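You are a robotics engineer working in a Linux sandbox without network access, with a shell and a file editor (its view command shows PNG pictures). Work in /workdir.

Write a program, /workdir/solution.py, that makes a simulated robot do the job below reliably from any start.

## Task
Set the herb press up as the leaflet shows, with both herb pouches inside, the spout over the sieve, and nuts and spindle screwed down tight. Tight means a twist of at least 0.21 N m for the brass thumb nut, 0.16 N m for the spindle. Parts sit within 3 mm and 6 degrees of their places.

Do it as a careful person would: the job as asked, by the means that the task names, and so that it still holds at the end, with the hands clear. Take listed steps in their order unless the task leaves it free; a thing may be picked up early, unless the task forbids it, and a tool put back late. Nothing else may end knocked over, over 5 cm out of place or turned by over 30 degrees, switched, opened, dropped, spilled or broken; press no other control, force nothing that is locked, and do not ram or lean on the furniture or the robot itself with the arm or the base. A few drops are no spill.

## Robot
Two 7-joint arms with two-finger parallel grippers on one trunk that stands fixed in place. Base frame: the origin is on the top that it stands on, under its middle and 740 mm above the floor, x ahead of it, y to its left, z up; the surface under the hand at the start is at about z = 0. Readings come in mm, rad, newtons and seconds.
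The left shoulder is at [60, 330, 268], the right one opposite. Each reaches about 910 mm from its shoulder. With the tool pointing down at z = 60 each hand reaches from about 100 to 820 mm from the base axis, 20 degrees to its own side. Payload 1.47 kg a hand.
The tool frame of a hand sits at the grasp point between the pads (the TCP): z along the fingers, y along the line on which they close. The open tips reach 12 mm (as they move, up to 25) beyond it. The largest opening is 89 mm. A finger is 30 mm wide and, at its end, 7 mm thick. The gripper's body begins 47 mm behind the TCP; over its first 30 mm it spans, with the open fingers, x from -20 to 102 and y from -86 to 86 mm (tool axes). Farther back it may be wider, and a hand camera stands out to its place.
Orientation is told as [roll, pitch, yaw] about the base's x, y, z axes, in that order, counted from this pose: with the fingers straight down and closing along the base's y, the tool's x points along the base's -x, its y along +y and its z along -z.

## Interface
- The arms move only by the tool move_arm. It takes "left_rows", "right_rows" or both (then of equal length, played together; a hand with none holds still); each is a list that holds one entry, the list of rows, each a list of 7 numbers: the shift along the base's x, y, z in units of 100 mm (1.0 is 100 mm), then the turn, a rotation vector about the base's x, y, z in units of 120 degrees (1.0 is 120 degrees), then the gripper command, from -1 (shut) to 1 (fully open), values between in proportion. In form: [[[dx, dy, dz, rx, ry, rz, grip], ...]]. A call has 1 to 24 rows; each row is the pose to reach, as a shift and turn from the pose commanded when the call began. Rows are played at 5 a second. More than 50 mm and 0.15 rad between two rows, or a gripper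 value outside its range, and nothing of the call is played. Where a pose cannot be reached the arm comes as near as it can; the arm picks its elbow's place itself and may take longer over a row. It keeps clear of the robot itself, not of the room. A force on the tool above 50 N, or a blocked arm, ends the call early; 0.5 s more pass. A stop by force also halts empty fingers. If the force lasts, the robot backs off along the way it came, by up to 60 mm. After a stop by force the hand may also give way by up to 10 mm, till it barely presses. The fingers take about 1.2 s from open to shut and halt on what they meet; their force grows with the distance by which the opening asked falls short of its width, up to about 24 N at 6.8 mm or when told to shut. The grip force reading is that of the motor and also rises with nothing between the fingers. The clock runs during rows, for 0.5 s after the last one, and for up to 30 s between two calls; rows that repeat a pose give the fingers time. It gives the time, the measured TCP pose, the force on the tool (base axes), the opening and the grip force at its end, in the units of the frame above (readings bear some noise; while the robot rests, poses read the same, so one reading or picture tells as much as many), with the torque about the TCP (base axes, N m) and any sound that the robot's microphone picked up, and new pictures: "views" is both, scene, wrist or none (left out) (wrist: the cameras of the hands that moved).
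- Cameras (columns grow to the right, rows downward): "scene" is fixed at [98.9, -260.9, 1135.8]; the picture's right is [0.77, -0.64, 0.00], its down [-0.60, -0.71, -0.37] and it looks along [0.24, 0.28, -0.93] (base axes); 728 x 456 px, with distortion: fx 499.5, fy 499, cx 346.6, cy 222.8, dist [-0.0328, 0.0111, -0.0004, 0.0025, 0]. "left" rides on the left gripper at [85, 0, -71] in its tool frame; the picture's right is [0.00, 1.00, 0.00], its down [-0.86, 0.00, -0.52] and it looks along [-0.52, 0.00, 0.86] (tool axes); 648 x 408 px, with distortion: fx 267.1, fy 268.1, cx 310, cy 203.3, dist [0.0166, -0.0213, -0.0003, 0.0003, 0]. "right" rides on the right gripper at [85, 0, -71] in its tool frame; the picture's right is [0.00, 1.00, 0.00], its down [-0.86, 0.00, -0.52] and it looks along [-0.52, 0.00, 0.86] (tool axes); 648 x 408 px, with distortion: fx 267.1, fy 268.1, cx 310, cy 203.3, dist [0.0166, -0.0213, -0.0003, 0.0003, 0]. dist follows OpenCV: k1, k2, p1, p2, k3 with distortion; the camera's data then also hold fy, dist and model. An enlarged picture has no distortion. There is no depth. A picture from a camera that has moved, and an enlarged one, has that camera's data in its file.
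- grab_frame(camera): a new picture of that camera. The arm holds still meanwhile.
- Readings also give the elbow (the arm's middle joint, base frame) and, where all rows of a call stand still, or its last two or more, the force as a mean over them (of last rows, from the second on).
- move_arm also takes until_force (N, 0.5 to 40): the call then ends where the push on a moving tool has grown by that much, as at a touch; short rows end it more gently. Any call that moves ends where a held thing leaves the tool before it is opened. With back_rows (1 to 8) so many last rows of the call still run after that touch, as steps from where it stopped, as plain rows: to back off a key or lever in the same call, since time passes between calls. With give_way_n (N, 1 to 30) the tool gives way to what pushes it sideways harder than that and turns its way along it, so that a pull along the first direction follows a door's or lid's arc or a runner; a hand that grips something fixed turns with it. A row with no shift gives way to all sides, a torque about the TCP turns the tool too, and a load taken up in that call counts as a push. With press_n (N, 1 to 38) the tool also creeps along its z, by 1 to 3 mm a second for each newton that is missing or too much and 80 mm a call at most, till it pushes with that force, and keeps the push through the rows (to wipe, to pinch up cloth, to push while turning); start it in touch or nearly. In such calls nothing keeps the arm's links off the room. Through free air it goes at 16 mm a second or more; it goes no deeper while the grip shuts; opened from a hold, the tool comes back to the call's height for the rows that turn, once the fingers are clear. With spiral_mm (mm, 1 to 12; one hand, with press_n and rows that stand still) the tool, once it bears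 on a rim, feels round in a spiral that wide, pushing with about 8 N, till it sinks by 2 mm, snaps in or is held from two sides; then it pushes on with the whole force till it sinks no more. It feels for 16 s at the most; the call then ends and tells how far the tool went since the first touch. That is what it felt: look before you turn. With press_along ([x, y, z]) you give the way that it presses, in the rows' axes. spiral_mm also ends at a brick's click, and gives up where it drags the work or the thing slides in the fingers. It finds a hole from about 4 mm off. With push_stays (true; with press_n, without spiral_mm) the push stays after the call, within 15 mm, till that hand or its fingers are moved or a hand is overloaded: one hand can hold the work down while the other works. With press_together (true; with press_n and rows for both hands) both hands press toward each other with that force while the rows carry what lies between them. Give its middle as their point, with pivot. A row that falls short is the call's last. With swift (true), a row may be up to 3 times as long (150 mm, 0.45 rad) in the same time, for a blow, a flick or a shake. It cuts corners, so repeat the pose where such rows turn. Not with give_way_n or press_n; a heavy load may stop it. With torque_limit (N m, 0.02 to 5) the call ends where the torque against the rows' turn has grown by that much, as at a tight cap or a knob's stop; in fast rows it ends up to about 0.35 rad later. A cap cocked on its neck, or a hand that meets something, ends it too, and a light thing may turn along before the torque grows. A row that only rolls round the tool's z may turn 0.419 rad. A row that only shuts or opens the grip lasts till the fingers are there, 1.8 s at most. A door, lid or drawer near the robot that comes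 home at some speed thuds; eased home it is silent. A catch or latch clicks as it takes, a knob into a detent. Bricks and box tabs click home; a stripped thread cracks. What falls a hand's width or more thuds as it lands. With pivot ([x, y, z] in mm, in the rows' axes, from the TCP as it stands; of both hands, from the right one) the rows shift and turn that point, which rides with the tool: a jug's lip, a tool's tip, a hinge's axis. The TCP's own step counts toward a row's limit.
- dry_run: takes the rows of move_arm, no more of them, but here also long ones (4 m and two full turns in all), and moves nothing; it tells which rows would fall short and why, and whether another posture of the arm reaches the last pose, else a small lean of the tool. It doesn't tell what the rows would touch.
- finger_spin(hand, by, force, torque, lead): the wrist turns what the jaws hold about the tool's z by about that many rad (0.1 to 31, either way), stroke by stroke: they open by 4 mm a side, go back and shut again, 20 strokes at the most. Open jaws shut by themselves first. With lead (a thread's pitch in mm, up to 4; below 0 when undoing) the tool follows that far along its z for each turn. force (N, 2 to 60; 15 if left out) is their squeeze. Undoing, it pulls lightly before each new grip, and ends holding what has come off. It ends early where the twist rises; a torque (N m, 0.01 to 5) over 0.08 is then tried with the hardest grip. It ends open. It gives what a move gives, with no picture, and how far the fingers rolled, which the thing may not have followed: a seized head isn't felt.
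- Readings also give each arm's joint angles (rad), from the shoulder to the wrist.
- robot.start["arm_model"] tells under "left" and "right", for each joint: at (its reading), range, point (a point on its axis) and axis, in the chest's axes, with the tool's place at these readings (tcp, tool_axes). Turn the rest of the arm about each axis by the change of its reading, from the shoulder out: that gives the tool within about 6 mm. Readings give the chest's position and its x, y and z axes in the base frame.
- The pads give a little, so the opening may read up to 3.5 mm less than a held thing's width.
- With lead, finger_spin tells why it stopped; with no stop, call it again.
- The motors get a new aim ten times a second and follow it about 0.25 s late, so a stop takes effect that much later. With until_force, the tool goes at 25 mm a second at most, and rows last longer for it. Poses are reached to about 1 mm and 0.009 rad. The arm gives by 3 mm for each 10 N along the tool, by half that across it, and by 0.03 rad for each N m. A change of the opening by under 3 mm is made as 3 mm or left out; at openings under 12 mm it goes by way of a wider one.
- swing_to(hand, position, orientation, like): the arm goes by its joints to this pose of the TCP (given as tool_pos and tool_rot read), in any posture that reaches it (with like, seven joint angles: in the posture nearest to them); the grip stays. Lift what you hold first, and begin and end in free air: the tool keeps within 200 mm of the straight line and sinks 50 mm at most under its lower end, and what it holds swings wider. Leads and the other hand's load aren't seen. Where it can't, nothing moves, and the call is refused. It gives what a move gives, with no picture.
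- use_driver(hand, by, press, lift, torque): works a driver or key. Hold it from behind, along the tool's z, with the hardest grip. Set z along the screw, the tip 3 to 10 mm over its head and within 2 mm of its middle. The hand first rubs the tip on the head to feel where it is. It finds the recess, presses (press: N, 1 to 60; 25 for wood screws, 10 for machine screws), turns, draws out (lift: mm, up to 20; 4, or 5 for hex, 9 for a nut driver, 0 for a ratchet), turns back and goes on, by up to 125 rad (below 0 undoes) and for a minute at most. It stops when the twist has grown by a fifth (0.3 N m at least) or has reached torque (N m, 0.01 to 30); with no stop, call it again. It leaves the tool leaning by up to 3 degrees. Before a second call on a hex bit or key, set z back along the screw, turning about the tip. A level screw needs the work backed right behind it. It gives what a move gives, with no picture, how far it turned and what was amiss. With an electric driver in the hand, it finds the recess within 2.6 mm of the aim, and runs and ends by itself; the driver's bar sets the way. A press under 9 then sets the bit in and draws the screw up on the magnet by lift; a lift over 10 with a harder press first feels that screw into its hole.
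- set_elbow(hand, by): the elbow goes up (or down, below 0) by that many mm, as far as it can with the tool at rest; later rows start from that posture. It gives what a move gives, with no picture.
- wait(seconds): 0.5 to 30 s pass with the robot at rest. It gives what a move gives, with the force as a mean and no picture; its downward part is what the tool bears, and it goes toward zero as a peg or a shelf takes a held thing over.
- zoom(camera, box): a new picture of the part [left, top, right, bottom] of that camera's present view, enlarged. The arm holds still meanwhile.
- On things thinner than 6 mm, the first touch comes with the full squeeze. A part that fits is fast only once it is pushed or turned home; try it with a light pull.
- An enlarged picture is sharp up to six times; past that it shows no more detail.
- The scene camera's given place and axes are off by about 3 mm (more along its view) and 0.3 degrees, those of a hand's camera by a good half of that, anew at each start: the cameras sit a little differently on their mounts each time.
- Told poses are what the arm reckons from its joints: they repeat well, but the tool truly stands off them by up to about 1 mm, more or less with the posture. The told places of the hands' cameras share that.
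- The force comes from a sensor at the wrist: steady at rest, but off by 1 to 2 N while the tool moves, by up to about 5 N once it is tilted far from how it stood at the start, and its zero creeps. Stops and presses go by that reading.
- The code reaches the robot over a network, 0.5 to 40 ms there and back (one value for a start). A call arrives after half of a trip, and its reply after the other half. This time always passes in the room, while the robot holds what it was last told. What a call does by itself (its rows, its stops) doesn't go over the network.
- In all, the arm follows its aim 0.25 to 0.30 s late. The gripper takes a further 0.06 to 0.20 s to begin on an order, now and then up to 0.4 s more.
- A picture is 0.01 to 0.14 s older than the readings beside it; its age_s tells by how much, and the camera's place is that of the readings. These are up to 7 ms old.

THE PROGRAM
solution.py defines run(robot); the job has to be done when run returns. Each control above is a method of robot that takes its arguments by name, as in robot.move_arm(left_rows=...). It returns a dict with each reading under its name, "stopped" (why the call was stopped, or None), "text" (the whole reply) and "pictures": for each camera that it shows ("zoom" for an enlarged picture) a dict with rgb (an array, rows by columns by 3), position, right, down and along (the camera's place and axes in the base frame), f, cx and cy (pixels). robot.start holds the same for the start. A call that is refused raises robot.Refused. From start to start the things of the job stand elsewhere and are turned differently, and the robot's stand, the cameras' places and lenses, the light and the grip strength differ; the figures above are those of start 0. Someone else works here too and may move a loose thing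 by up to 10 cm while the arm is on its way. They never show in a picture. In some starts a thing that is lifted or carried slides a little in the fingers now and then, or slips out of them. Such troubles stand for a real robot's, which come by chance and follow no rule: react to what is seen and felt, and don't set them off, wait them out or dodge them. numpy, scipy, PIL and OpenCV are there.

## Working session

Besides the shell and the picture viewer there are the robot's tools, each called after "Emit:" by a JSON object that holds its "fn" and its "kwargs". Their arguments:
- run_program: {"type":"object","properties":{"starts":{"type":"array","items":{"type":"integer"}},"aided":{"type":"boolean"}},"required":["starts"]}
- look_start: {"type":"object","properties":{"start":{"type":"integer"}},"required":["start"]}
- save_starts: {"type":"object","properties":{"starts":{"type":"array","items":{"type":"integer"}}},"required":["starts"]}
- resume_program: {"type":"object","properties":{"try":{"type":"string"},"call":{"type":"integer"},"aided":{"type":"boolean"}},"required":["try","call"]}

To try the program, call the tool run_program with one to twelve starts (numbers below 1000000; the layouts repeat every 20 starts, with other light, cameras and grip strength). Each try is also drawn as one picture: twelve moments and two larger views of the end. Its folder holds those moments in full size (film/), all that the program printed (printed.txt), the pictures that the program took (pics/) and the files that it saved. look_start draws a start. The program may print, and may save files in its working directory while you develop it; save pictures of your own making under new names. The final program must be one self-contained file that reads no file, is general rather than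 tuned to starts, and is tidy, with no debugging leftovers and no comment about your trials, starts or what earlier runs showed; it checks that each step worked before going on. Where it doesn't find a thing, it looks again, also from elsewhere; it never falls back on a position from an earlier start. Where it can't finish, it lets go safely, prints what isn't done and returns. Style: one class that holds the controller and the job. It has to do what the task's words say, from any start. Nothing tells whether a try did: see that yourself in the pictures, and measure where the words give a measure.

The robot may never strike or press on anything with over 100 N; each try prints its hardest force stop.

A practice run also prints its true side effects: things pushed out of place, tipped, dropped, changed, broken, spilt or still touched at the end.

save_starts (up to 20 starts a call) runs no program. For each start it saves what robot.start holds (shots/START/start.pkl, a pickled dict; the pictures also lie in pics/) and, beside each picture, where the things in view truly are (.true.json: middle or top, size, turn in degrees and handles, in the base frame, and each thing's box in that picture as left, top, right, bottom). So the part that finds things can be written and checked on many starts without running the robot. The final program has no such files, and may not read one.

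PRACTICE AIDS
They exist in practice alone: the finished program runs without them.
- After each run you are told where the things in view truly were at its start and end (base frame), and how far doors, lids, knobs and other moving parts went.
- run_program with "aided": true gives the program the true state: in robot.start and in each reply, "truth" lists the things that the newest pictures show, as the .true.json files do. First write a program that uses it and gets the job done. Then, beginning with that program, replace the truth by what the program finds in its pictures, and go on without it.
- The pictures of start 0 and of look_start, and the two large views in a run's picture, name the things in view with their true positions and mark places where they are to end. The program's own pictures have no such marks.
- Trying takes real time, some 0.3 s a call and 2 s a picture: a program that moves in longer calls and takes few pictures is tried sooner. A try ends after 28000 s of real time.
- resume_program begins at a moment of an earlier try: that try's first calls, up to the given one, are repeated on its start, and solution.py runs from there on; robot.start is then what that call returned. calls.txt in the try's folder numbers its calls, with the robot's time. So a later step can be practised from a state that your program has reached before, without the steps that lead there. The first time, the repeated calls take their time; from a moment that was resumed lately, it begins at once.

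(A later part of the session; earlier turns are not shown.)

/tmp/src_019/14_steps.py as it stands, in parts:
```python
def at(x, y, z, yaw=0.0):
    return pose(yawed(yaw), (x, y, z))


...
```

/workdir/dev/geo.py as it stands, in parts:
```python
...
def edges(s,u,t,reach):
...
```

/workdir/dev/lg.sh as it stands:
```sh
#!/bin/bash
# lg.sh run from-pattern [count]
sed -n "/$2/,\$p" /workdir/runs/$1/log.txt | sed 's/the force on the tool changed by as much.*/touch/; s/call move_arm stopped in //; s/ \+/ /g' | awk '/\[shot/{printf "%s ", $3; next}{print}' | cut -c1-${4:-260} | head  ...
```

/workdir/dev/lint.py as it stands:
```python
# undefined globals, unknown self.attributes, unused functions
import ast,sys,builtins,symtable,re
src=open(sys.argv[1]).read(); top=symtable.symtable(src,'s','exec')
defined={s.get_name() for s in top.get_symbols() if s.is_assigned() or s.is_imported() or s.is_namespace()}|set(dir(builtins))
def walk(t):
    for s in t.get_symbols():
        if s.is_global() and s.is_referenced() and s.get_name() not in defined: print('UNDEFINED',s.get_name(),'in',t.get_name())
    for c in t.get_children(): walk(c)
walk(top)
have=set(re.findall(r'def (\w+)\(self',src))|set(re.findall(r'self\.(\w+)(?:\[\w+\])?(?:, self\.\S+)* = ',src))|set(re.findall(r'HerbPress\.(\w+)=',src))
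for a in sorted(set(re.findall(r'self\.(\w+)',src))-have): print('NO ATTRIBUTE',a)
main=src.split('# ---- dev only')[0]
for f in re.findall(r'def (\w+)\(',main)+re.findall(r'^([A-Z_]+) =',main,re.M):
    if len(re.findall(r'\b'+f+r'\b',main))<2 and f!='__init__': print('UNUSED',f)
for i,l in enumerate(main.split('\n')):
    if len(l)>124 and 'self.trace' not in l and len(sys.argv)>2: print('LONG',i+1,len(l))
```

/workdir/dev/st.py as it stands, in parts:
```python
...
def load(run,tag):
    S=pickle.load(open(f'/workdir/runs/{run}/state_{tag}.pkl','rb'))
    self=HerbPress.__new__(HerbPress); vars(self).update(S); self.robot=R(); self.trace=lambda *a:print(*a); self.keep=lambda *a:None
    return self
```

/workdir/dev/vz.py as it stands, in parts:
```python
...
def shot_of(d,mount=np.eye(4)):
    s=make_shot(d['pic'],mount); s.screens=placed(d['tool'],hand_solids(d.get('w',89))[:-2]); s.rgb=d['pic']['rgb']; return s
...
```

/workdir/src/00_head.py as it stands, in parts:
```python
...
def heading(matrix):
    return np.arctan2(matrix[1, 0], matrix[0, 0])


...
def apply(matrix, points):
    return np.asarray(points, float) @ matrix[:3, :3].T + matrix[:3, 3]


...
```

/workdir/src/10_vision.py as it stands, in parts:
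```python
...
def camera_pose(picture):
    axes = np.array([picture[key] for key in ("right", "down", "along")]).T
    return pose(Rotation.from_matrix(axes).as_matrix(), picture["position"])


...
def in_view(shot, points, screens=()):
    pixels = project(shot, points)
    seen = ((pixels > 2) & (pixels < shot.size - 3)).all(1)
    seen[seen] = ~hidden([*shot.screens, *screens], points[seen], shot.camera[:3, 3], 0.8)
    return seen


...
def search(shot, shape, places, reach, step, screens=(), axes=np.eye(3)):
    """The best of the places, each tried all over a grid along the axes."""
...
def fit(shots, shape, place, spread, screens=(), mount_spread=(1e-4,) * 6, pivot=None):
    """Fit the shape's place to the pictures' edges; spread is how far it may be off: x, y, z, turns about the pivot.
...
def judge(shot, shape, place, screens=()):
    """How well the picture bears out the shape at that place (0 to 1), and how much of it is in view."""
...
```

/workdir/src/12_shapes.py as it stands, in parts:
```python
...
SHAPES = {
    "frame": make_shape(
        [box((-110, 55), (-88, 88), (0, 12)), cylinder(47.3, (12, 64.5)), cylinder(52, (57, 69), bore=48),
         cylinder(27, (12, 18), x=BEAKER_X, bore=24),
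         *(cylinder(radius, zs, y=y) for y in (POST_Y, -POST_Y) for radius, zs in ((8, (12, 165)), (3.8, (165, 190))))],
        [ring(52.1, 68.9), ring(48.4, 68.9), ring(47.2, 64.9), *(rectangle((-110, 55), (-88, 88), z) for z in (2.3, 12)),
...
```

View /workdir/dev/a.png

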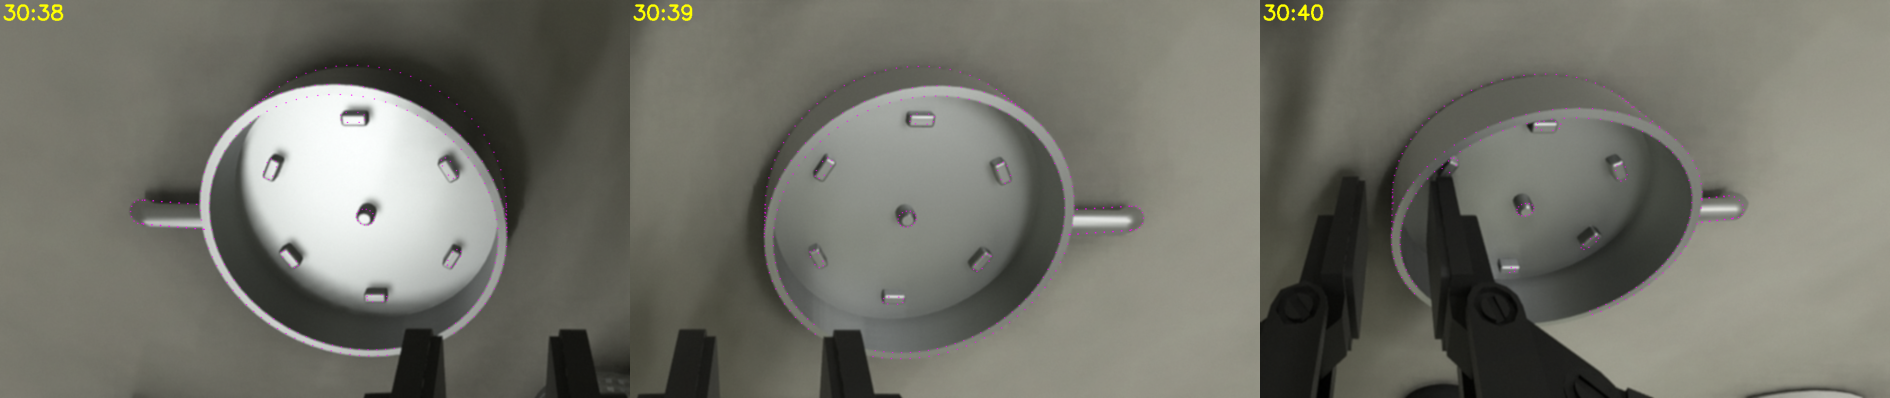

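```bash
cd /workdir && cat > dev/an36.py <<'E'
exec(open('/workdir/dev/vz.py').read())
K=pickle.load(open(f'/workdir/runs/{sys.argv[1]}/kept.pkl','rb')); S=SHAPES['leaflet']; L=K[-1]['places']['leaflet']; print(L[:3,3],np.degrees(heading(L)))
for i,d in enumerate(K):
    s=Rec(camera=camera_pose(d['pic'])@d['mount'],focal=d['pic']['f'],centre=np.array([d['pic']['cx'],d['pic']['cy']]),size=np.array(d['pic']['rgb'].shape[1::-1]),screens=[])
    e=apply(L,np.hstack(S.edges[2:6])[0])
    if in_view(s,e).sum()<12: continue
    s=shot_of(d,d['mount']); P=fit([s],S,search(s,S,[L@at(0,0,0,a) for a in (-.02,0,.02)],(6,14,0),1),(3,3,.3,.002,.002,.02)); sc,sh=judge(s,S,P)
    if sc>0.55: print(i,round(d['t']),(P-L)[:2,3],round(sc,2),round(sh,2))
E
python dev/an36.py 020_start30
```

```text
[ 483.12 -245.57   -0.31] -2.7954301084725586
0 1 [ 0.03 -0.01] 0.92 0.72
1 1 [ 0.33 -0.42] 0.9 0.69
4 5 [-2.45  1.77] 0.9 0.47
23 154 [-2.4  -4.93] 0.71 0.25
27 177 [ 0.4  -6.48] 0.8 0.24
28 177 [ 2.65 -8.41] 0.61 0.21
29 209 [  4.41 -11.02] 0.94 0.12
30 214 [  0.29 -11.5 ] 0.9 0.09
75 630 [ -3.69 -15.08] 0.74 0.25
79 646 [-2.11 -7.1 ] 0.89 0.26
80 657 [-1.73 -7.45] 0.92 0.26
82 665 [-1.97  5.24] 0.88 0.14
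83 674 [ 5.21 -8.33] 0.72 0.31
84 693 [-4.75 -9.79] 0.91 0.14
89 838 [-4.82 -6.24] 0.73 0.18
91 861 [-1.78 -8.88] 0.93 0.19
100 1057 [-1.86 -7.37] 0.68 0.56
103 1093 [-2.24 -8.67] 0.96 0.22
104 1113 [-4.34 -8.46] 0.94 0.16
```

```bash
cd /workdir && dev/lg.sh 020_start30 "found leaflet" 62 170 | grep -v "found [bspcdn]" ; ls runs/020_start30 runs/020_start30/film | head -50
```

```text
6 found leaflet [ 483.12 -245.57 -0.31] 0.92
8 9 10 21 calibrated left [346.36 -10.57 0.04] [-0.13 -0.09 0.14] [0.81 0.8 0.86]
21 mount [ 0.4 -0.17 3.5 ] [-0.02 -0.16 -0.13]
11 12 13 36 calibrated right [346.95 -9.7 0.06] [ 0.01 -0.12 0. ] [0.86 0.82 0.86]
36 mount [ 0.03 -1.2 -1.93] [ 0.03 -0.01 0.01]
36 STEP beaker
36 take beaker left 43 13 frame [ 0.19 -0.15 0. 2.55 -0. 0.75 -2.26] [ 1.05 -0.01 0. 2.52 -0. 0.63 -2.09]
14 65 seen [427.04 261.28 -0.25] [ 0.8 0.28 -0.3 ] 0.001 0.89
15 70 seen [427.04 261.58 -0.84] [ 0. 0.3 -0.59] 0.001 0.83
72 grip 43.7 27.3 [0.2 0.2 0.2]
74 lifted 43.7 26.7 [-0.1 0.5 -0.7]
16 84 load [-0.18 -0.23 -0.63] [ 0.09 0.36 -0. ] 0.82
84 frame [-0.21 -0.63 0.24] 0.58
87 row 8 (left hand): touch
89 down [0. 0. 0.] [ 0.11 0.21 -0.06] [ 0.3 0.4 -0.2] 43.3
92 let go 54.4 [ 0.1 0.2 -0.4]
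17 92 frame [ 0.32 -0.03 0.01] 0.76
92 seated beaker [-0.29 0.71 0.18] [ 0.12 0.2 -0. ] 0.85
92 STEP sieve
93 take sieve left 38 23 None [ 0.65 -0.58 0.45 2.84 0.21 1.35 -0.17] [0.36 0.47 0. 1.76 0.49 1.18 0.89]
18 101 seen [123.22 200.24 -1.03] [-1.01 1.51 -1.05] 0.001 0.81
19 106 seen [122.84 201.21 -1.32] [-0.37 0.98 -0.29] 0.001 0.71
107 grip 46.6 27.0 [-0.3 0.3 -0.6]
109 lifted 46.6 27.3 [ 0.2 0.1 -1. ]
20 121 load [-0.08 -0.23 -0.23] [-0.21 -0.45 0.11] 0.68
124 row 24 (left hand): touch
129 down [0. 0. 0.] [ 0.74 -0.2 -0.44] [ 0.4 1.7 -1.1] 46.2
132 let go 57.4 [ 0.5 1.5 -1.7]
132 take sieve right 32 18 frame [0.71 0.53 0. 1.66 0. 0.96 0.97] [ 1.03 -0.12 0. 2.56 -0. 0.71 1.03]
21 141 seen [511.92 55.61 -0.31] [ 1.22 0.14 -0.01] 0.003 0.86
22 146 seen [511.81 55.96 -0.62] [-0.11 0.36 -0.31] 0.003 0.86
148 grip 45.9 27.0 [ 0.1 -0.1 0.2]
148 row 5 (right hand): the held thing left the tool; the commanded pose is now the measured one
149 ERROR sieve it slipped while it was lifted
153 let go 10.7 [0. 0. 0.]
154 take sieve right 24 18 frame [ 0.68 0.55 0. 1.62 -0. 0.97 1.03] [ 1.03 -0.12 0. 2.56 -0. 0.71 1.03]
25 162 seen [525.97 49.92 -0.15] [-0.3 0.28 -0.32] 0.0 0.85
26 166 seen [525.87 49.74 -0.5 ] [-0.1 -0.18 -0.35] 0.001 0.87
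169 grip 45.5 27.0 [-0.2 0.1 0.1]
170 lifted 45.5 27.3 [ 0. 0.1 -0.1]
170 row 6 (right hand): the held thing left the tool; the commanded pose is now the measured one
172 ERROR sieve the right arm was stopped on its way
176 let go 10.7 [-0.1 0. -0.1]
177 take sieve left 4 34 None [ 0.48 0.34 0. 2.22 1.98 0.69 -2.52] [-0.12 0.19 0. 2.15 0.33 1.25 0.49]
runs/020_start30:
calls.txt
film
film.png
kept.pkl
log.txt
pics
printed.txt
solution.py
state_beaker.pkl
state_crossbar.pkl
state_disc.pkl
state_nut 1.pkl
state_nut 2.pkl
state_pan.pkl
state_plunger.pkl
state_pouch 1.pkl
state_pouch 2.pkl
state_sieve.pkl
state_sleeve.pkl
state_spindle.pkl
state_tighten nut 1.pkl
state_tighten nut 2.pkl
state_tighten spindle.pkl

runs/020_start30/film:
00_0s.png
01_36s.png
02_100s.png
03_146s.png
04_217s.png
05_302s.png
06_374s.png
07_525s.png
08_720s.png
09_900s.png
10_1079s.png
11_1234s.png
```

```bash
cd /workdir; ls; wc -l src/*.py dev/*.py | tail -80; cat build.sh
```

```text
build.sh
dev
pics
runs
shots
solution.py
src
start0
    25 dev/an13.py
    21 dev/an14.py
    15 dev/an15.py
    11 dev/an16.py
    31 dev/an17.py
    16 dev/an18.py
     8 dev/an19.py
     8 dev/an2.py
    17 dev/an20.py
    16 dev/an21.py
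     8 dev/an22.py
    13 dev/an23.py
    21 dev/an24.py
    16 dev/an25.py
    15 dev/an26.py
    13 dev/an27.py
    16 dev/an28.py
    13 dev/an29.py
    22 dev/an3.py
    11 dev/an30.py
    10 dev/an31.py
    22 dev/an32.py
    19 dev/an33.py
    18 dev/an34.py
    13 dev/an35.py
     8 dev/an36.py
    12 dev/an4.py
    15 dev/an5.py
    19 dev/an6.py
    11 dev/an7.py
    22 dev/an8.py
     8 dev/an9.py
    15 dev/base0.py
     4 dev/callno.py
    19 dev/data.py
     8 dev/ed.py
    30 dev/ev_survey.py
    22 dev/fake.py
    11 dev/fr_set.py
    52 dev/geo.py
     9 dev/geo1.py
    44 dev/geo2.py
    14 dev/geo3.py
    17 dev/geo4.py
    21 dev/geo5.py
    18 dev/geo6.py
    25 dev/geo7.py
     7 dev/geo8.py
    11 dev/lay.py
    16 dev/lint.py
    19 dev/ly_ev.py
    37 dev/ly_set.py
    15 dev/mont.py
    12 dev/multi.py
    38 dev/ovl.py
    12 dev/po_set.py
    54 dev/refine.py
    12 dev/room.py
    10 dev/show.py
    32 dev/sp1.py
    35 dev/sp2.py
    15 dev/sp3.py
    30 dev/sp4.py
    26 dev/sp5.py
    15 dev/spin_set.py
     8 dev/st.py
    25 dev/t_bias.py
    55 dev/t_flip.py
    21 dev/t_job.py
    21 dev/t_nudge.py
    71 dev/t_plan.py
    22 dev/t_pouch.py
    21 dev/t_right.py
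    27 dev/t_survey.py
    46 dev/t_tip.py
     9 dev/t_x.py
    36 dev/tail_common.py
    20 dev/tri.py
    28 dev/vz.py
  3409 total
#!/bin/bash
cd /workdir; cat src/*.py dev/tail_common.py dev/$1.py > solution.py; python -c "import solution"
python dev/lint.py solution.py
```

```bash
cd /workdir; sed -n 1,620p src/50_job.py
```

```text
    # ------------------------------------------------------------------ planning

    def options(self, hand, routes, points, opening, ignore):
        """The hand's options for routes at whose start its camera should see the points."""
        options = self.rate(hand, routes, opening, ignore=ignore, alone=True)
        screens = [solid for solid in self.screens(*ignore) if distance_to(solid, points[0]) < 110]
        for option in options:
            option.cost += 8 * hidden(screens, points, apply(option.route[0], self.lens[hand].seat[:3, 3]), 0).mean()
        return options

    def ways_to_take(self, hand, name, grasps, spare):
        """The hand's options for gripping a part, with the fingers opened so much wider than it."""
        place, shape = self.places[name], SHAPES[kind_of(name)]
        ways = [(grasp, twist) for grasp in grasps for twist in twists_of(kind_of(name), place)
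                if from_above(place @ twist @ grasp.tool, grasp.width)]
        if not ways:
            return []
        heights = apply(place, shape.bounds)[:, 2]
        rise = max(80 - heights.min(), heights.max() + 55 - (place @ grasps[0].tool)[2, 3])
        routes = [[shifted(place @ twist @ grasp.tool, share * rise * UP) for share in (1, 0.5, 0)] for grasp, twist in ways]
        perched = distance_to(self.solids["block"][0], self.last_seen[name] * [1, 1, 0] + UP) < 0
        below = ["block"] if perched else self.in_press if heights.min() > 10 else []
        options = self.options(hand, routes, apply(place, shape.patch[0, ::3]), grasps[0].width + spare,
                               (name, "bench", *below))
        for option in options:
            (option.grasp, option.twist), option.rise, option.spare = ways[option.index], rise, spare
            if any(way.hand == hand and alike(way.route[-1], option.route[-1]) for way in self.blocked):
                option.cost, option.gap = option.cost + 12, 1
        return options

    def ways_to_put(self, hand, name, grasps, step):
        """The hand's options for bringing a part that it holds by one of the grasps to one of the step's seats."""
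        base = self.places.get(step.base, np.eye(4))
        ways = [(grasp, seat) for grasp in grasps for seat in step.seats if from_above(seat @ grasp.tool, grasp.width)]
        if not ways:
            return []
        wait = (step.drop + step.depth + HOVER) * UP
        routes = [[shifted(base @ seat @ grasp.tool, lift) for lift in (wait + [step.aside, 0, 0], wait, step.drop * UP)]
                  for grasp, seat in ways]
        mouth = apply(base @ step.seat, ring(20, step.drop + step.depth + 1)[0, ::4])
        options = self.options(hand, routes, mouth, grasps[0].width + 10, (name, "bench", *self.in_press))
        for option in options:
            (option.grasp, option.seat), option.step = ways[option.index], step
            option.cost += 3 * abs(option.joints[0, 6] * self.chains[hand].sense + 2.5) if step.thread else 0     # a wrist wound back
        return options

    def plans(self, name, families, step, spare=16):
        """Pairs of a way to take the part and a way to put it down, the best first. A family's grasps share a width."""
        pairs = []
        for hand, grasps in itertools.product(HANDS, families):
            takes = self.ways_to_take(hand, name, grasps, spare)
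            puts = self.ways_to_put(hand, name, grasps, step) if takes else []
            pairs += [(take, put) for take in takes for put in puts if take.grasp is put.grasp]
        return sorted(pairs, key=lambda pair: pair[0].cost + pair[1].cost + pair[0].grasp.cost
                      + 0.1 * np.abs(pair[0].joints[0] - pair[1].joints[0]).sum())

    def plans_ahead(self, name):
        """Plans that bring a part to its seat, or the lying spindle into the block's hole."""
        place = self.places[name]
        if name == "spindle" and lean(place) > 0.3:
            return self.plans(name, [KNOB_GRASPS], INTO_HOLE, 18)
        return self.plans(name, [upright_grasps(kind_of(name))], STEPS[name])

    def free_step(self, name, rest):
        """A step that lays a part in that rest on free spots of the bench, before or beside the press."""
        shape, frame, screens = SHAPES[kind_of(name)], self.places["frame"][:3, 3], self.screens(name)
        rolls = twists_of(kind_of(name), rest) if abs(rest[2, 2]) < 0.98 else [np.eye(4)]
        spots, seats = grid((140, 300, 0), 20) + [370, frame[1] / 2, 0], []
        room = np.min([distance_to(solid, spots + 15 * UP) for solid in screens], axis=0)
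        worth = np.minimum(room, 110) - 0.12 * np.linalg.norm(spots - frame, axis=1) + self.rng.uniform(0, 10, len(spots))
        for _ in range(4):
            spot = spots[worth.argmax()]
            worth[np.linalg.norm(spots - spot, axis=1) < 90] = -np.inf
            seats += [at(*spot) @ twist @ rest @ roll for twist in twists(8) for roll in rolls]
        step = make_step(seats[0], seats[0][2, 3] + 55, 6, None, base=None)
        step.seats = [seat for seat in seats
                      if min(distance_to(solid, apply(seat, shape.bounds)).min() for solid in screens) > 18]
        return step

    def leads_on(self, name, seat):
        """Whether the part could well be brought ahead from that seat."""
        place = self.places[name]
        self.note(name, seat)
        plans = self.plans_ahead(name)
        self.note(name, place)
        return any(min(take.gap, 3 * put.gap) > 12 for take, put in plans)

    def plan_relocation(self, name, room):
        """A plan that moves a part to a spot from where it can be brought ahead, or at least turns it that way."""
        kind, place = kind_of(name), self.places[name]
        for rest in landings(kind):
            if lean(rest) > lean(place) + 0.25:
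                break
            step, usual = self.free_step(name, rest), rest is SHAPES[kind].rests[0]
            families = (grasps_between(kind, place, rest) if lean(place) > 0.2
                        else [upright_grasps(kind, (0, 0.15, -0.15, 0.3, -0.3, 0.5, -0.5, 0.7, -0.7))])
            for spare in (16, 8):
                plans = [plan for plan in self.plans(name, families, step, spare) if plan[0].gap > room]
                for _ in range(8):
                    if plans and (not usual or self.leads_on(name, plans[0][1].seat)):
                        return plans[0]
                    plans = [plan for plan in plans if plan[1].seat is not plans[0][1].seat]
        return None

    def next_move(self, name):
        """Which part to move, and how: this one ahead or to a better spot, else a close neighbour out of its way."""
        ahead = self.plans_ahead(name)[:1]
        if ahead and ahead[0][0].gap > 8:
            return name, *ahead[0]
        outline = apply(self.places[name], SHAPES[kind_of(name)].bounds)
        gaps = {other: min(distance_to(solid, outline).min() for solid in self.solids[other])
                for other in STEPS if other in self.places and other not in self.in_press}
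        for part in [name] + sorted((other for other in gaps if other != name and gaps[other] < 45), key=gaps.get):
            if plan := self.plan_relocation(part, 5):
                return part, *plan
        plans = [plan for plan in (*ahead, self.plan_relocation(name, 0)) if plan]
        require(plans, "no arm can take it")
        return name, *max(plans, key=lambda plan: plan[0].gap)

    # ------------------------------------------------------------------ taking and placing

    def resight(self, name, way, within=np.inf):
        """Note anew a part that is to be taken. False unless it shows within so many mm of where it was."""
        known, spot = self.places[name], (way.twist @ way.grasp.tool)[:3, 3]
        place = self.sight_part(self.look(way.hand, apply(known, SHAPES[kind_of(name)].bounds), 20), name)
        if place is None or np.linalg.norm(apply(place, spot) - apply(known, spot)) > within:
            return False
        self.note(name, place)
        way.twist = min(twists_of(kind_of(name), place), key=lambda twist: np.linalg.norm(
            turn_between(way.route[0][:3, :3], (place @ twist @ way.grasp.tool)[:3, :3])))
        return True

    def reach_round(self, name, way):
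        """Bring the open fingers down round a part. If it then seems to have moved, go up and look again."""
        hand = way.hand
        for last in (False, True):
            if not self.resight(name, way):
                self.forget(name)
                raise RuntimeError("it is no longer where it was")
            grip = self.places[name] @ way.twist @ way.grasp.tool
            self.glide(hand, shifted(grip, way.rise * UP))
            if not self.glide(hand, grip, until_force=5):
                self.blocked.append(way)
                raise RuntimeError("the fingers do not get down round it")
            if self.resight(name, way, 3.5) or last:
                break
            self.glide(hand, shifted(grip, way.rise * UP))
        closer = self.places[name] @ way.twist @ way.grasp.tool
        if np.linalg.norm((closer - grip)[:3, 3]) > 1.5:
            self.glide(hand, closer, until_force=4)

    def take(self, name, way):
        """From over a part: look at it from close by, grip it and lift it."""
        hand, width = way.hand, way.grasp.width
        self.set_opening(hand, width + way.spare)
        self.reach_round(name, way)
        self.set_opening(hand, width - 4 if kind_of(name) == "pouch" else 0)
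        self.trace("   grip", self.opening(hand), self.reading[hand + "_finger_force"], self.force(hand))
        origin = self.places[name] @ way.twist
        off = np.linalg.inv(self.tool(hand)) @ origin @ way.grasp.tool      # the pads square and centre the part
        place = pose(turn(turn_between(np.eye(3), off[:3, :3]) * [0, 1, 0]), off[:3, 3] * [1, 0, 1]) @ np.linalg.inv(way.grasp.tool)
        self.forget(name)
        self.held = Rec(name=name, hand=hand, grasp=way.grasp, origin=origin, place=place)
        self.load[hand] = placed(place, SHAPES[kind_of(name)].solids)
        require(self.holding(), "the fingers did not close on it")
        require(self.nudge(hand, way.rise * UP) and self.holding(), "it slipped while it was lifted")
        self.trace("   lifted", self.opening(hand), self.reading[hand + "_finger_force"], self.force(hand))

    def holding(self):
        """Whether the fingers stand as they do on the part that they took."""
        held = self.held
        under, over = (7, 4) if held.name == "spindle" else (3.5, 3)
        return -under < self.opening(held.hand) - held.grasp.width < over

    def line_up(self, way):
        """Sight the held part and its seat together. Gives the tool's pose for where the part is let go."""
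        hand, step, shape = way.hand, way.step, SHAPES[kind_of(self.held.name)]
        base = self.places.get(step.base, np.eye(4))
        shot = self.look(hand, np.vstack([apply(self.tool(hand) @ self.held.place, shape.bounds),
                                          apply(base @ way.seat, ring(45, step.drop + step.depth)[0])]), 8)
        place = self.sight_load(shot)
        screens = placed(place, shape.solids)
        if step.base:
            base = self.sight_base(shot, step.base, screens)
        target = shifted(self.places.get(step.base, base) @ way.seat, (step.drop + base[2, 3]) * UP)
        if len(step.seats) > 2:
            target[:3, :3] = turn(np.cross(place[:3, 2], target[:3, 2])) @ place[:3, :3]
        return target @ np.linalg.inv(self.held.place)

    def lower(self, way, spread):
        """Try the held part on the middle of its support and on spots so far round it. True if it got in.

        Once it is in, it is slid to its proper place, so that small errors do not add up from part to part.
        """
        hand, step = way.hand, way.step
        goal, middle = self.line_up(way), np.zeros(3)
        if step.support in self.in_press:
            middle[:2] = (self.places[step.support] - self.places["frame"] @ step.seat)[:2, 3]
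        self.glide(hand, shifted(goal, middle + (step.depth + HOVER) * UP))
        beyond = 0 if step.drop and not step.thread else 3
        for aside in middle + spread * PECKS:
            if not self.glide(hand, shifted(goal, aside + (step.depth + 4) * UP), until_force=4):
                return False
            self.glide(hand, shifted(goal, aside - beyond * UP), step=1.2, until_force=3)
            self.trace("   down", aside, self.tool(hand)[:3, 3] + self.lens[hand].offset - goal[:3, 3], self.force(hand), self.opening(hand))
            require(self.holding(), "it slipped over its seat")
            if self.tool(hand)[2, 3] < goal[2, 3] + step.slack:
                if not step.thread and np.linalg.norm(aside) > 0.6:
                    self.nudge(hand, 0.2 * UP - aside, step=0.5, until_force=3)
                return True
            self.nudge(hand, 4 * UP)
        return False

    def start_thread(self, hand):
        """Press the held part on its thread and turn it as far as the wrist goes. True if it then withstands a pull."""
        room = WRIST_ROLL - self.wrist(hand)
        for _ in range(2):
            pivot = (self.tool(hand) @ self.held.place - self.tool(hand))[:3, 3]
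            self.nudge(hand, (0, 0, 0), -room / 2 * UP, press_n=4, press_along=[0, 0, -1], pivot=pivot.tolist(),
                       torque_limit=0.15)
            self.trace("   turned", (self.tool(hand) @ self.held.place)[:3, 3], self.joints(hand)[6], self.force(hand), self.reading[hand + "_moment"])
        caught = not self.nudge(hand, 5 * UP, step=1, until_force=3)
        self.trace("   pulled", caught, (self.tool(hand) @ self.held.place)[:3, 3], self.force(hand))
        return caught

    def let_go(self, rise):
        hand, kind, opening = self.held.hand, kind_of(self.held.name), self.opening(self.held.hand)
        for extra in (1.5, HOLDS[kind].release) if kind == "pouch" else (HOLDS[kind].release,):     # it is to fall straight
            self.set_opening(hand, opening + extra)
        self.held = self.load[hand] = None
        self.nudge(hand, rise * UP)
        self.trace("   let go", self.opening(hand), self.force(hand))

    def put(self, way):
        """Carry the held part to its seat, set it in and draw the hand back."""
        hand, name, step = way.hand, self.held.name, way.step
        for attempt in range(3):
            self.go(hand, way.joints)
            require(self.holding(), "it slipped on the way")
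            if self.lower(way, 1 + 0.6 * attempt) and (not step.thread or self.start_thread(hand)):
                place = self.tool(hand) @ self.held.place
                self.let_go(min(step.depth, 15) + 45)
                return self.note(name, place if step.thread else shifted(place, -step.drop * UP))
            self.nudge(hand, (way.route[0] - self.tool(hand))[2, 3] * UP, until_force=8)
        raise RuntimeError("it does not go into its seat")

    def recover(self):
        """After a trouble: put down what is still held, and raise the hands."""
        if self.held:
            hand, name = self.held.hand, self.held.name
            self.call("wait", seconds=1.0)
            self.last_seen[name] = self.tool(hand)[:3, 3]
            if not self.holding():
                self.let_go(0)
        for hand in HANDS:
            if self.tool(hand)[2, 3] < 110:
                self.nudge(hand, (110 - self.tool(hand)[2, 3]) * UP, until_force=8)
        if self.held:
            hand, name = self.held.hand, self.held.name
            grasp, origin = self.held.grasp, self.held.origin
            steps = [self.free_step(name, rest) for rest in landings(kind_of(name))]
            steps = [INTO_HOLE] if name == "spindle" and abs(grasp.tool[2, 2]) > 0.9 else steps
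            steps.append(make_step(origin, origin[2, 3] + 55, 6, None, ways=1, base=None))
            ways = next(filter(None, (self.ways_to_put(hand, name, [grasp], step) for step in steps)), None)
            require(ways, "there is no spot to put it down")
            self.put(min(ways, key=lambda way: way.cost))

    # ------------------------------------------------------------------ the job

    def sits(self, hand, name):
        """Whether a part sits in its seat; if it sits askew there, it stays noted where it is.

        A part that is a little off centre is set in once more, and then left as it is.
        """
        if STEPS[name].thread:
            if self.sight_screwed(hand, name) is not None:
                return True
        else:
            tolerance = 4 if name in self.off_centre else 2.5
            for attempt in range(3):
                hand = self.hover_seat(name) if attempt else hand
                if self.sight_seated(hand, name, [0], 2.8, (1.5, 1.5, 0.4, 0.02, 0.02, 0.05)):
                    off = self.off_seat(name)
                    if np.hypot(*off[:2, 3]) < tolerance and lean(off) < 0.07 and (name != "pan" or abs(heading(off)) < 0.06):
                        return True
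                    self.off_centre.add(name)
        if not self.sight_seated(hand, name, np.arange(0, 15, 1.5), 7, (3, 3, 2, 0.08, 0.08, 0.1)):
            self.forget(name)
        return False

    def install(self, name):
        """Put a part in its place, by way of the block's hole or a better spot if need be."""
        self.recover()
        hand = None
        for _ in range(9):
            spot = self.last_seen.get(name, np.zeros(3))
            if spot[2] > 25 and np.linalg.norm((spot - self.seat_of(name)[:3, 3])[:2]) < 60:
                if self.sits(hand or self.hover_seat(name), name):
                    return self.in_press.append(name)
                print(f"{name}: it does not sit right")
            for part in STEPS:
                if part not in self.places and (part == name or part in self.last_seen):
                    self.look_for(part)
            part, take, put = self.next_move(name)
            hand = take.hand if part == name else None
            self.trace("take", part, take.hand, round(take.gap), round(put.gap), put.step.base, take.joints[0], put.joints[0])
            self.go(take.hand, np.vstack([take.joints, put.joints]))
            self.take(part, take)
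            self.put(put)
            if lean(put.seat) > 0.2:
                self.look_for(part)     # it may have rolled or settled
        raise RuntimeError("no arm can bring it to its seat")

    def reach_thread(self, name):
        """Bring open fingers round a part on its thread. Gives the hand, and how high the part stands over its seat."""
        hold, grasp = HOLDS[kind_of(name)], upright_grasps(kind_of(name))[0].tool
        routes = [[shifted(self.places[name] @ twist @ grasp, lift * UP) for lift in (50, 0)] for twist in hold.twists]
        ways = [way for hand in HANDS for way in self.rate(hand, routes, hold.width + 14, ignore=self.in_press, alone=True)]
        require(ways, "no arm reaches it")
        way = min(ways, key=lambda way: way.cost)
        hand, rolled = way.hand, np.tile(way.joints[0], (5, 1))
        rolled[1:, 6] = (-3, -1, 1, 3)
        self.go(hand, rolled)
        self.set_opening(hand, hold.width + hold.release)
        height = self.sight_screwed(hand, name)
        require(height is not None, "it does not show on its thread")
        self.go(hand, rolled)
        grips = [at(*self.places[name][:3, 3], heading(self.places[name])) @ twist @ grasp for twist in hold.twists]
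        grip = min(grips, key=lambda grip: np.linalg.norm(turn_between(self.tool(hand)[:3, :3], grip[:3, :3])))
        self.glide(hand, shifted(grip, 25 * UP))
        require(self.glide(hand, grip, until_force=5), "the fingers met something on the way down")
        return hand, height

    def tighten(self, name):
        """Screw a part whose thread has caught down: in long strokes while it runs freely, then to its twist."""
        hold, thread = HOLDS[kind_of(name)], STEPS[name].thread
        hand, height = self.reach_thread(name)
        free = (height - thread.bears) / thread.pitch * 2 * np.pi
        while free > 1:
            self.roll(hand, -np.floor((self.wrist(hand) + WRIST_ROLL) / (np.pi / 3)) * np.pi / 3)
            self.set_opening(hand, 0)
            stroke = min(free, WRIST_ROLL - self.wrist(hand))
            self.trace("   shut", self.opening(hand), self.force(hand), self.reading[hand + "_moment"])
            free = free - stroke if self.roll(hand, stroke, thread.pitch, torque_limit=0.15) else 0
            self.trace("   stroke", round(stroke, 2), round(free, 1), self.tool(hand)[:3, 3], self.wrist(hand), self.force(hand), self.reading[hand + "_moment"])
            self.set_opening(hand, hold.width + hold.release)
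        for _ in range(3):
            stopped = self.call("finger_spin", hand=hand, by=16, force=20, torque=thread.torque, lead=thread.pitch)["stopped"]
            self.trace("   spun", self.tool(hand)[:3, 3], self.reading[hand + "_tool_rot"], self.opening(hand), self.reading["text"].split("\n")[-3:])
            if stopped:
                break
        self.aim[hand] = self.tool(hand)
        self.probe(hand, name)
        self.set_opening(hand, hold.width + hold.release)
        self.nudge(hand, 50 * UP)
        height = self.sight_screwed(hand, name)
        require(stopped and "twist" in stopped, "it did not come tight")
        require(height is not None and height < thread.bears + 1.5, "it binds before it is down")

    def persist(self, action, subject, tries=3):
        """Do something, and do it again while it goes wrong."""
        for left in reversed(range(tries)):
            try:
                return action(subject)
            except RuntimeError as trouble:
                print(f"{subject}: {trouble}")
                self.trace("ERROR", subject, trouble)
                if not left:
                    raise

    def withdraw(self):
        """Bring both hands well clear of the press."""
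        for hand in HANDS:
            if np.linalg.norm((self.tool(hand) - self.places["frame"])[:2, 3]) < 200:
                self.overview(hand, self.places["frame"][1, 3] + (300 if hand == "left" else -240), near=True)

    def run(self):
        undone = list(STEPS)
        try:
            self.survey()
            for name, step in STEPS.items():
                self.trace("STEP", name)
                self.persist(self.install, name, tries=8)
                if step.thread:
                    self.persist(self.tighten, name)
                undone.remove(name)
        except RuntimeError as trouble:
            print(f"Not done: {', '.join(undone)} ({trouble})")
        try:
            self.recover()
        except RuntimeError as trouble:
            print(f"A part could not be put down: {trouble}")
        if "frame" in self.places:
            self.withdraw()
        if not undone:
            print("The herb press is set up and screwed down tight.")


def run(robot):
    HerbPress(robot).run()
```

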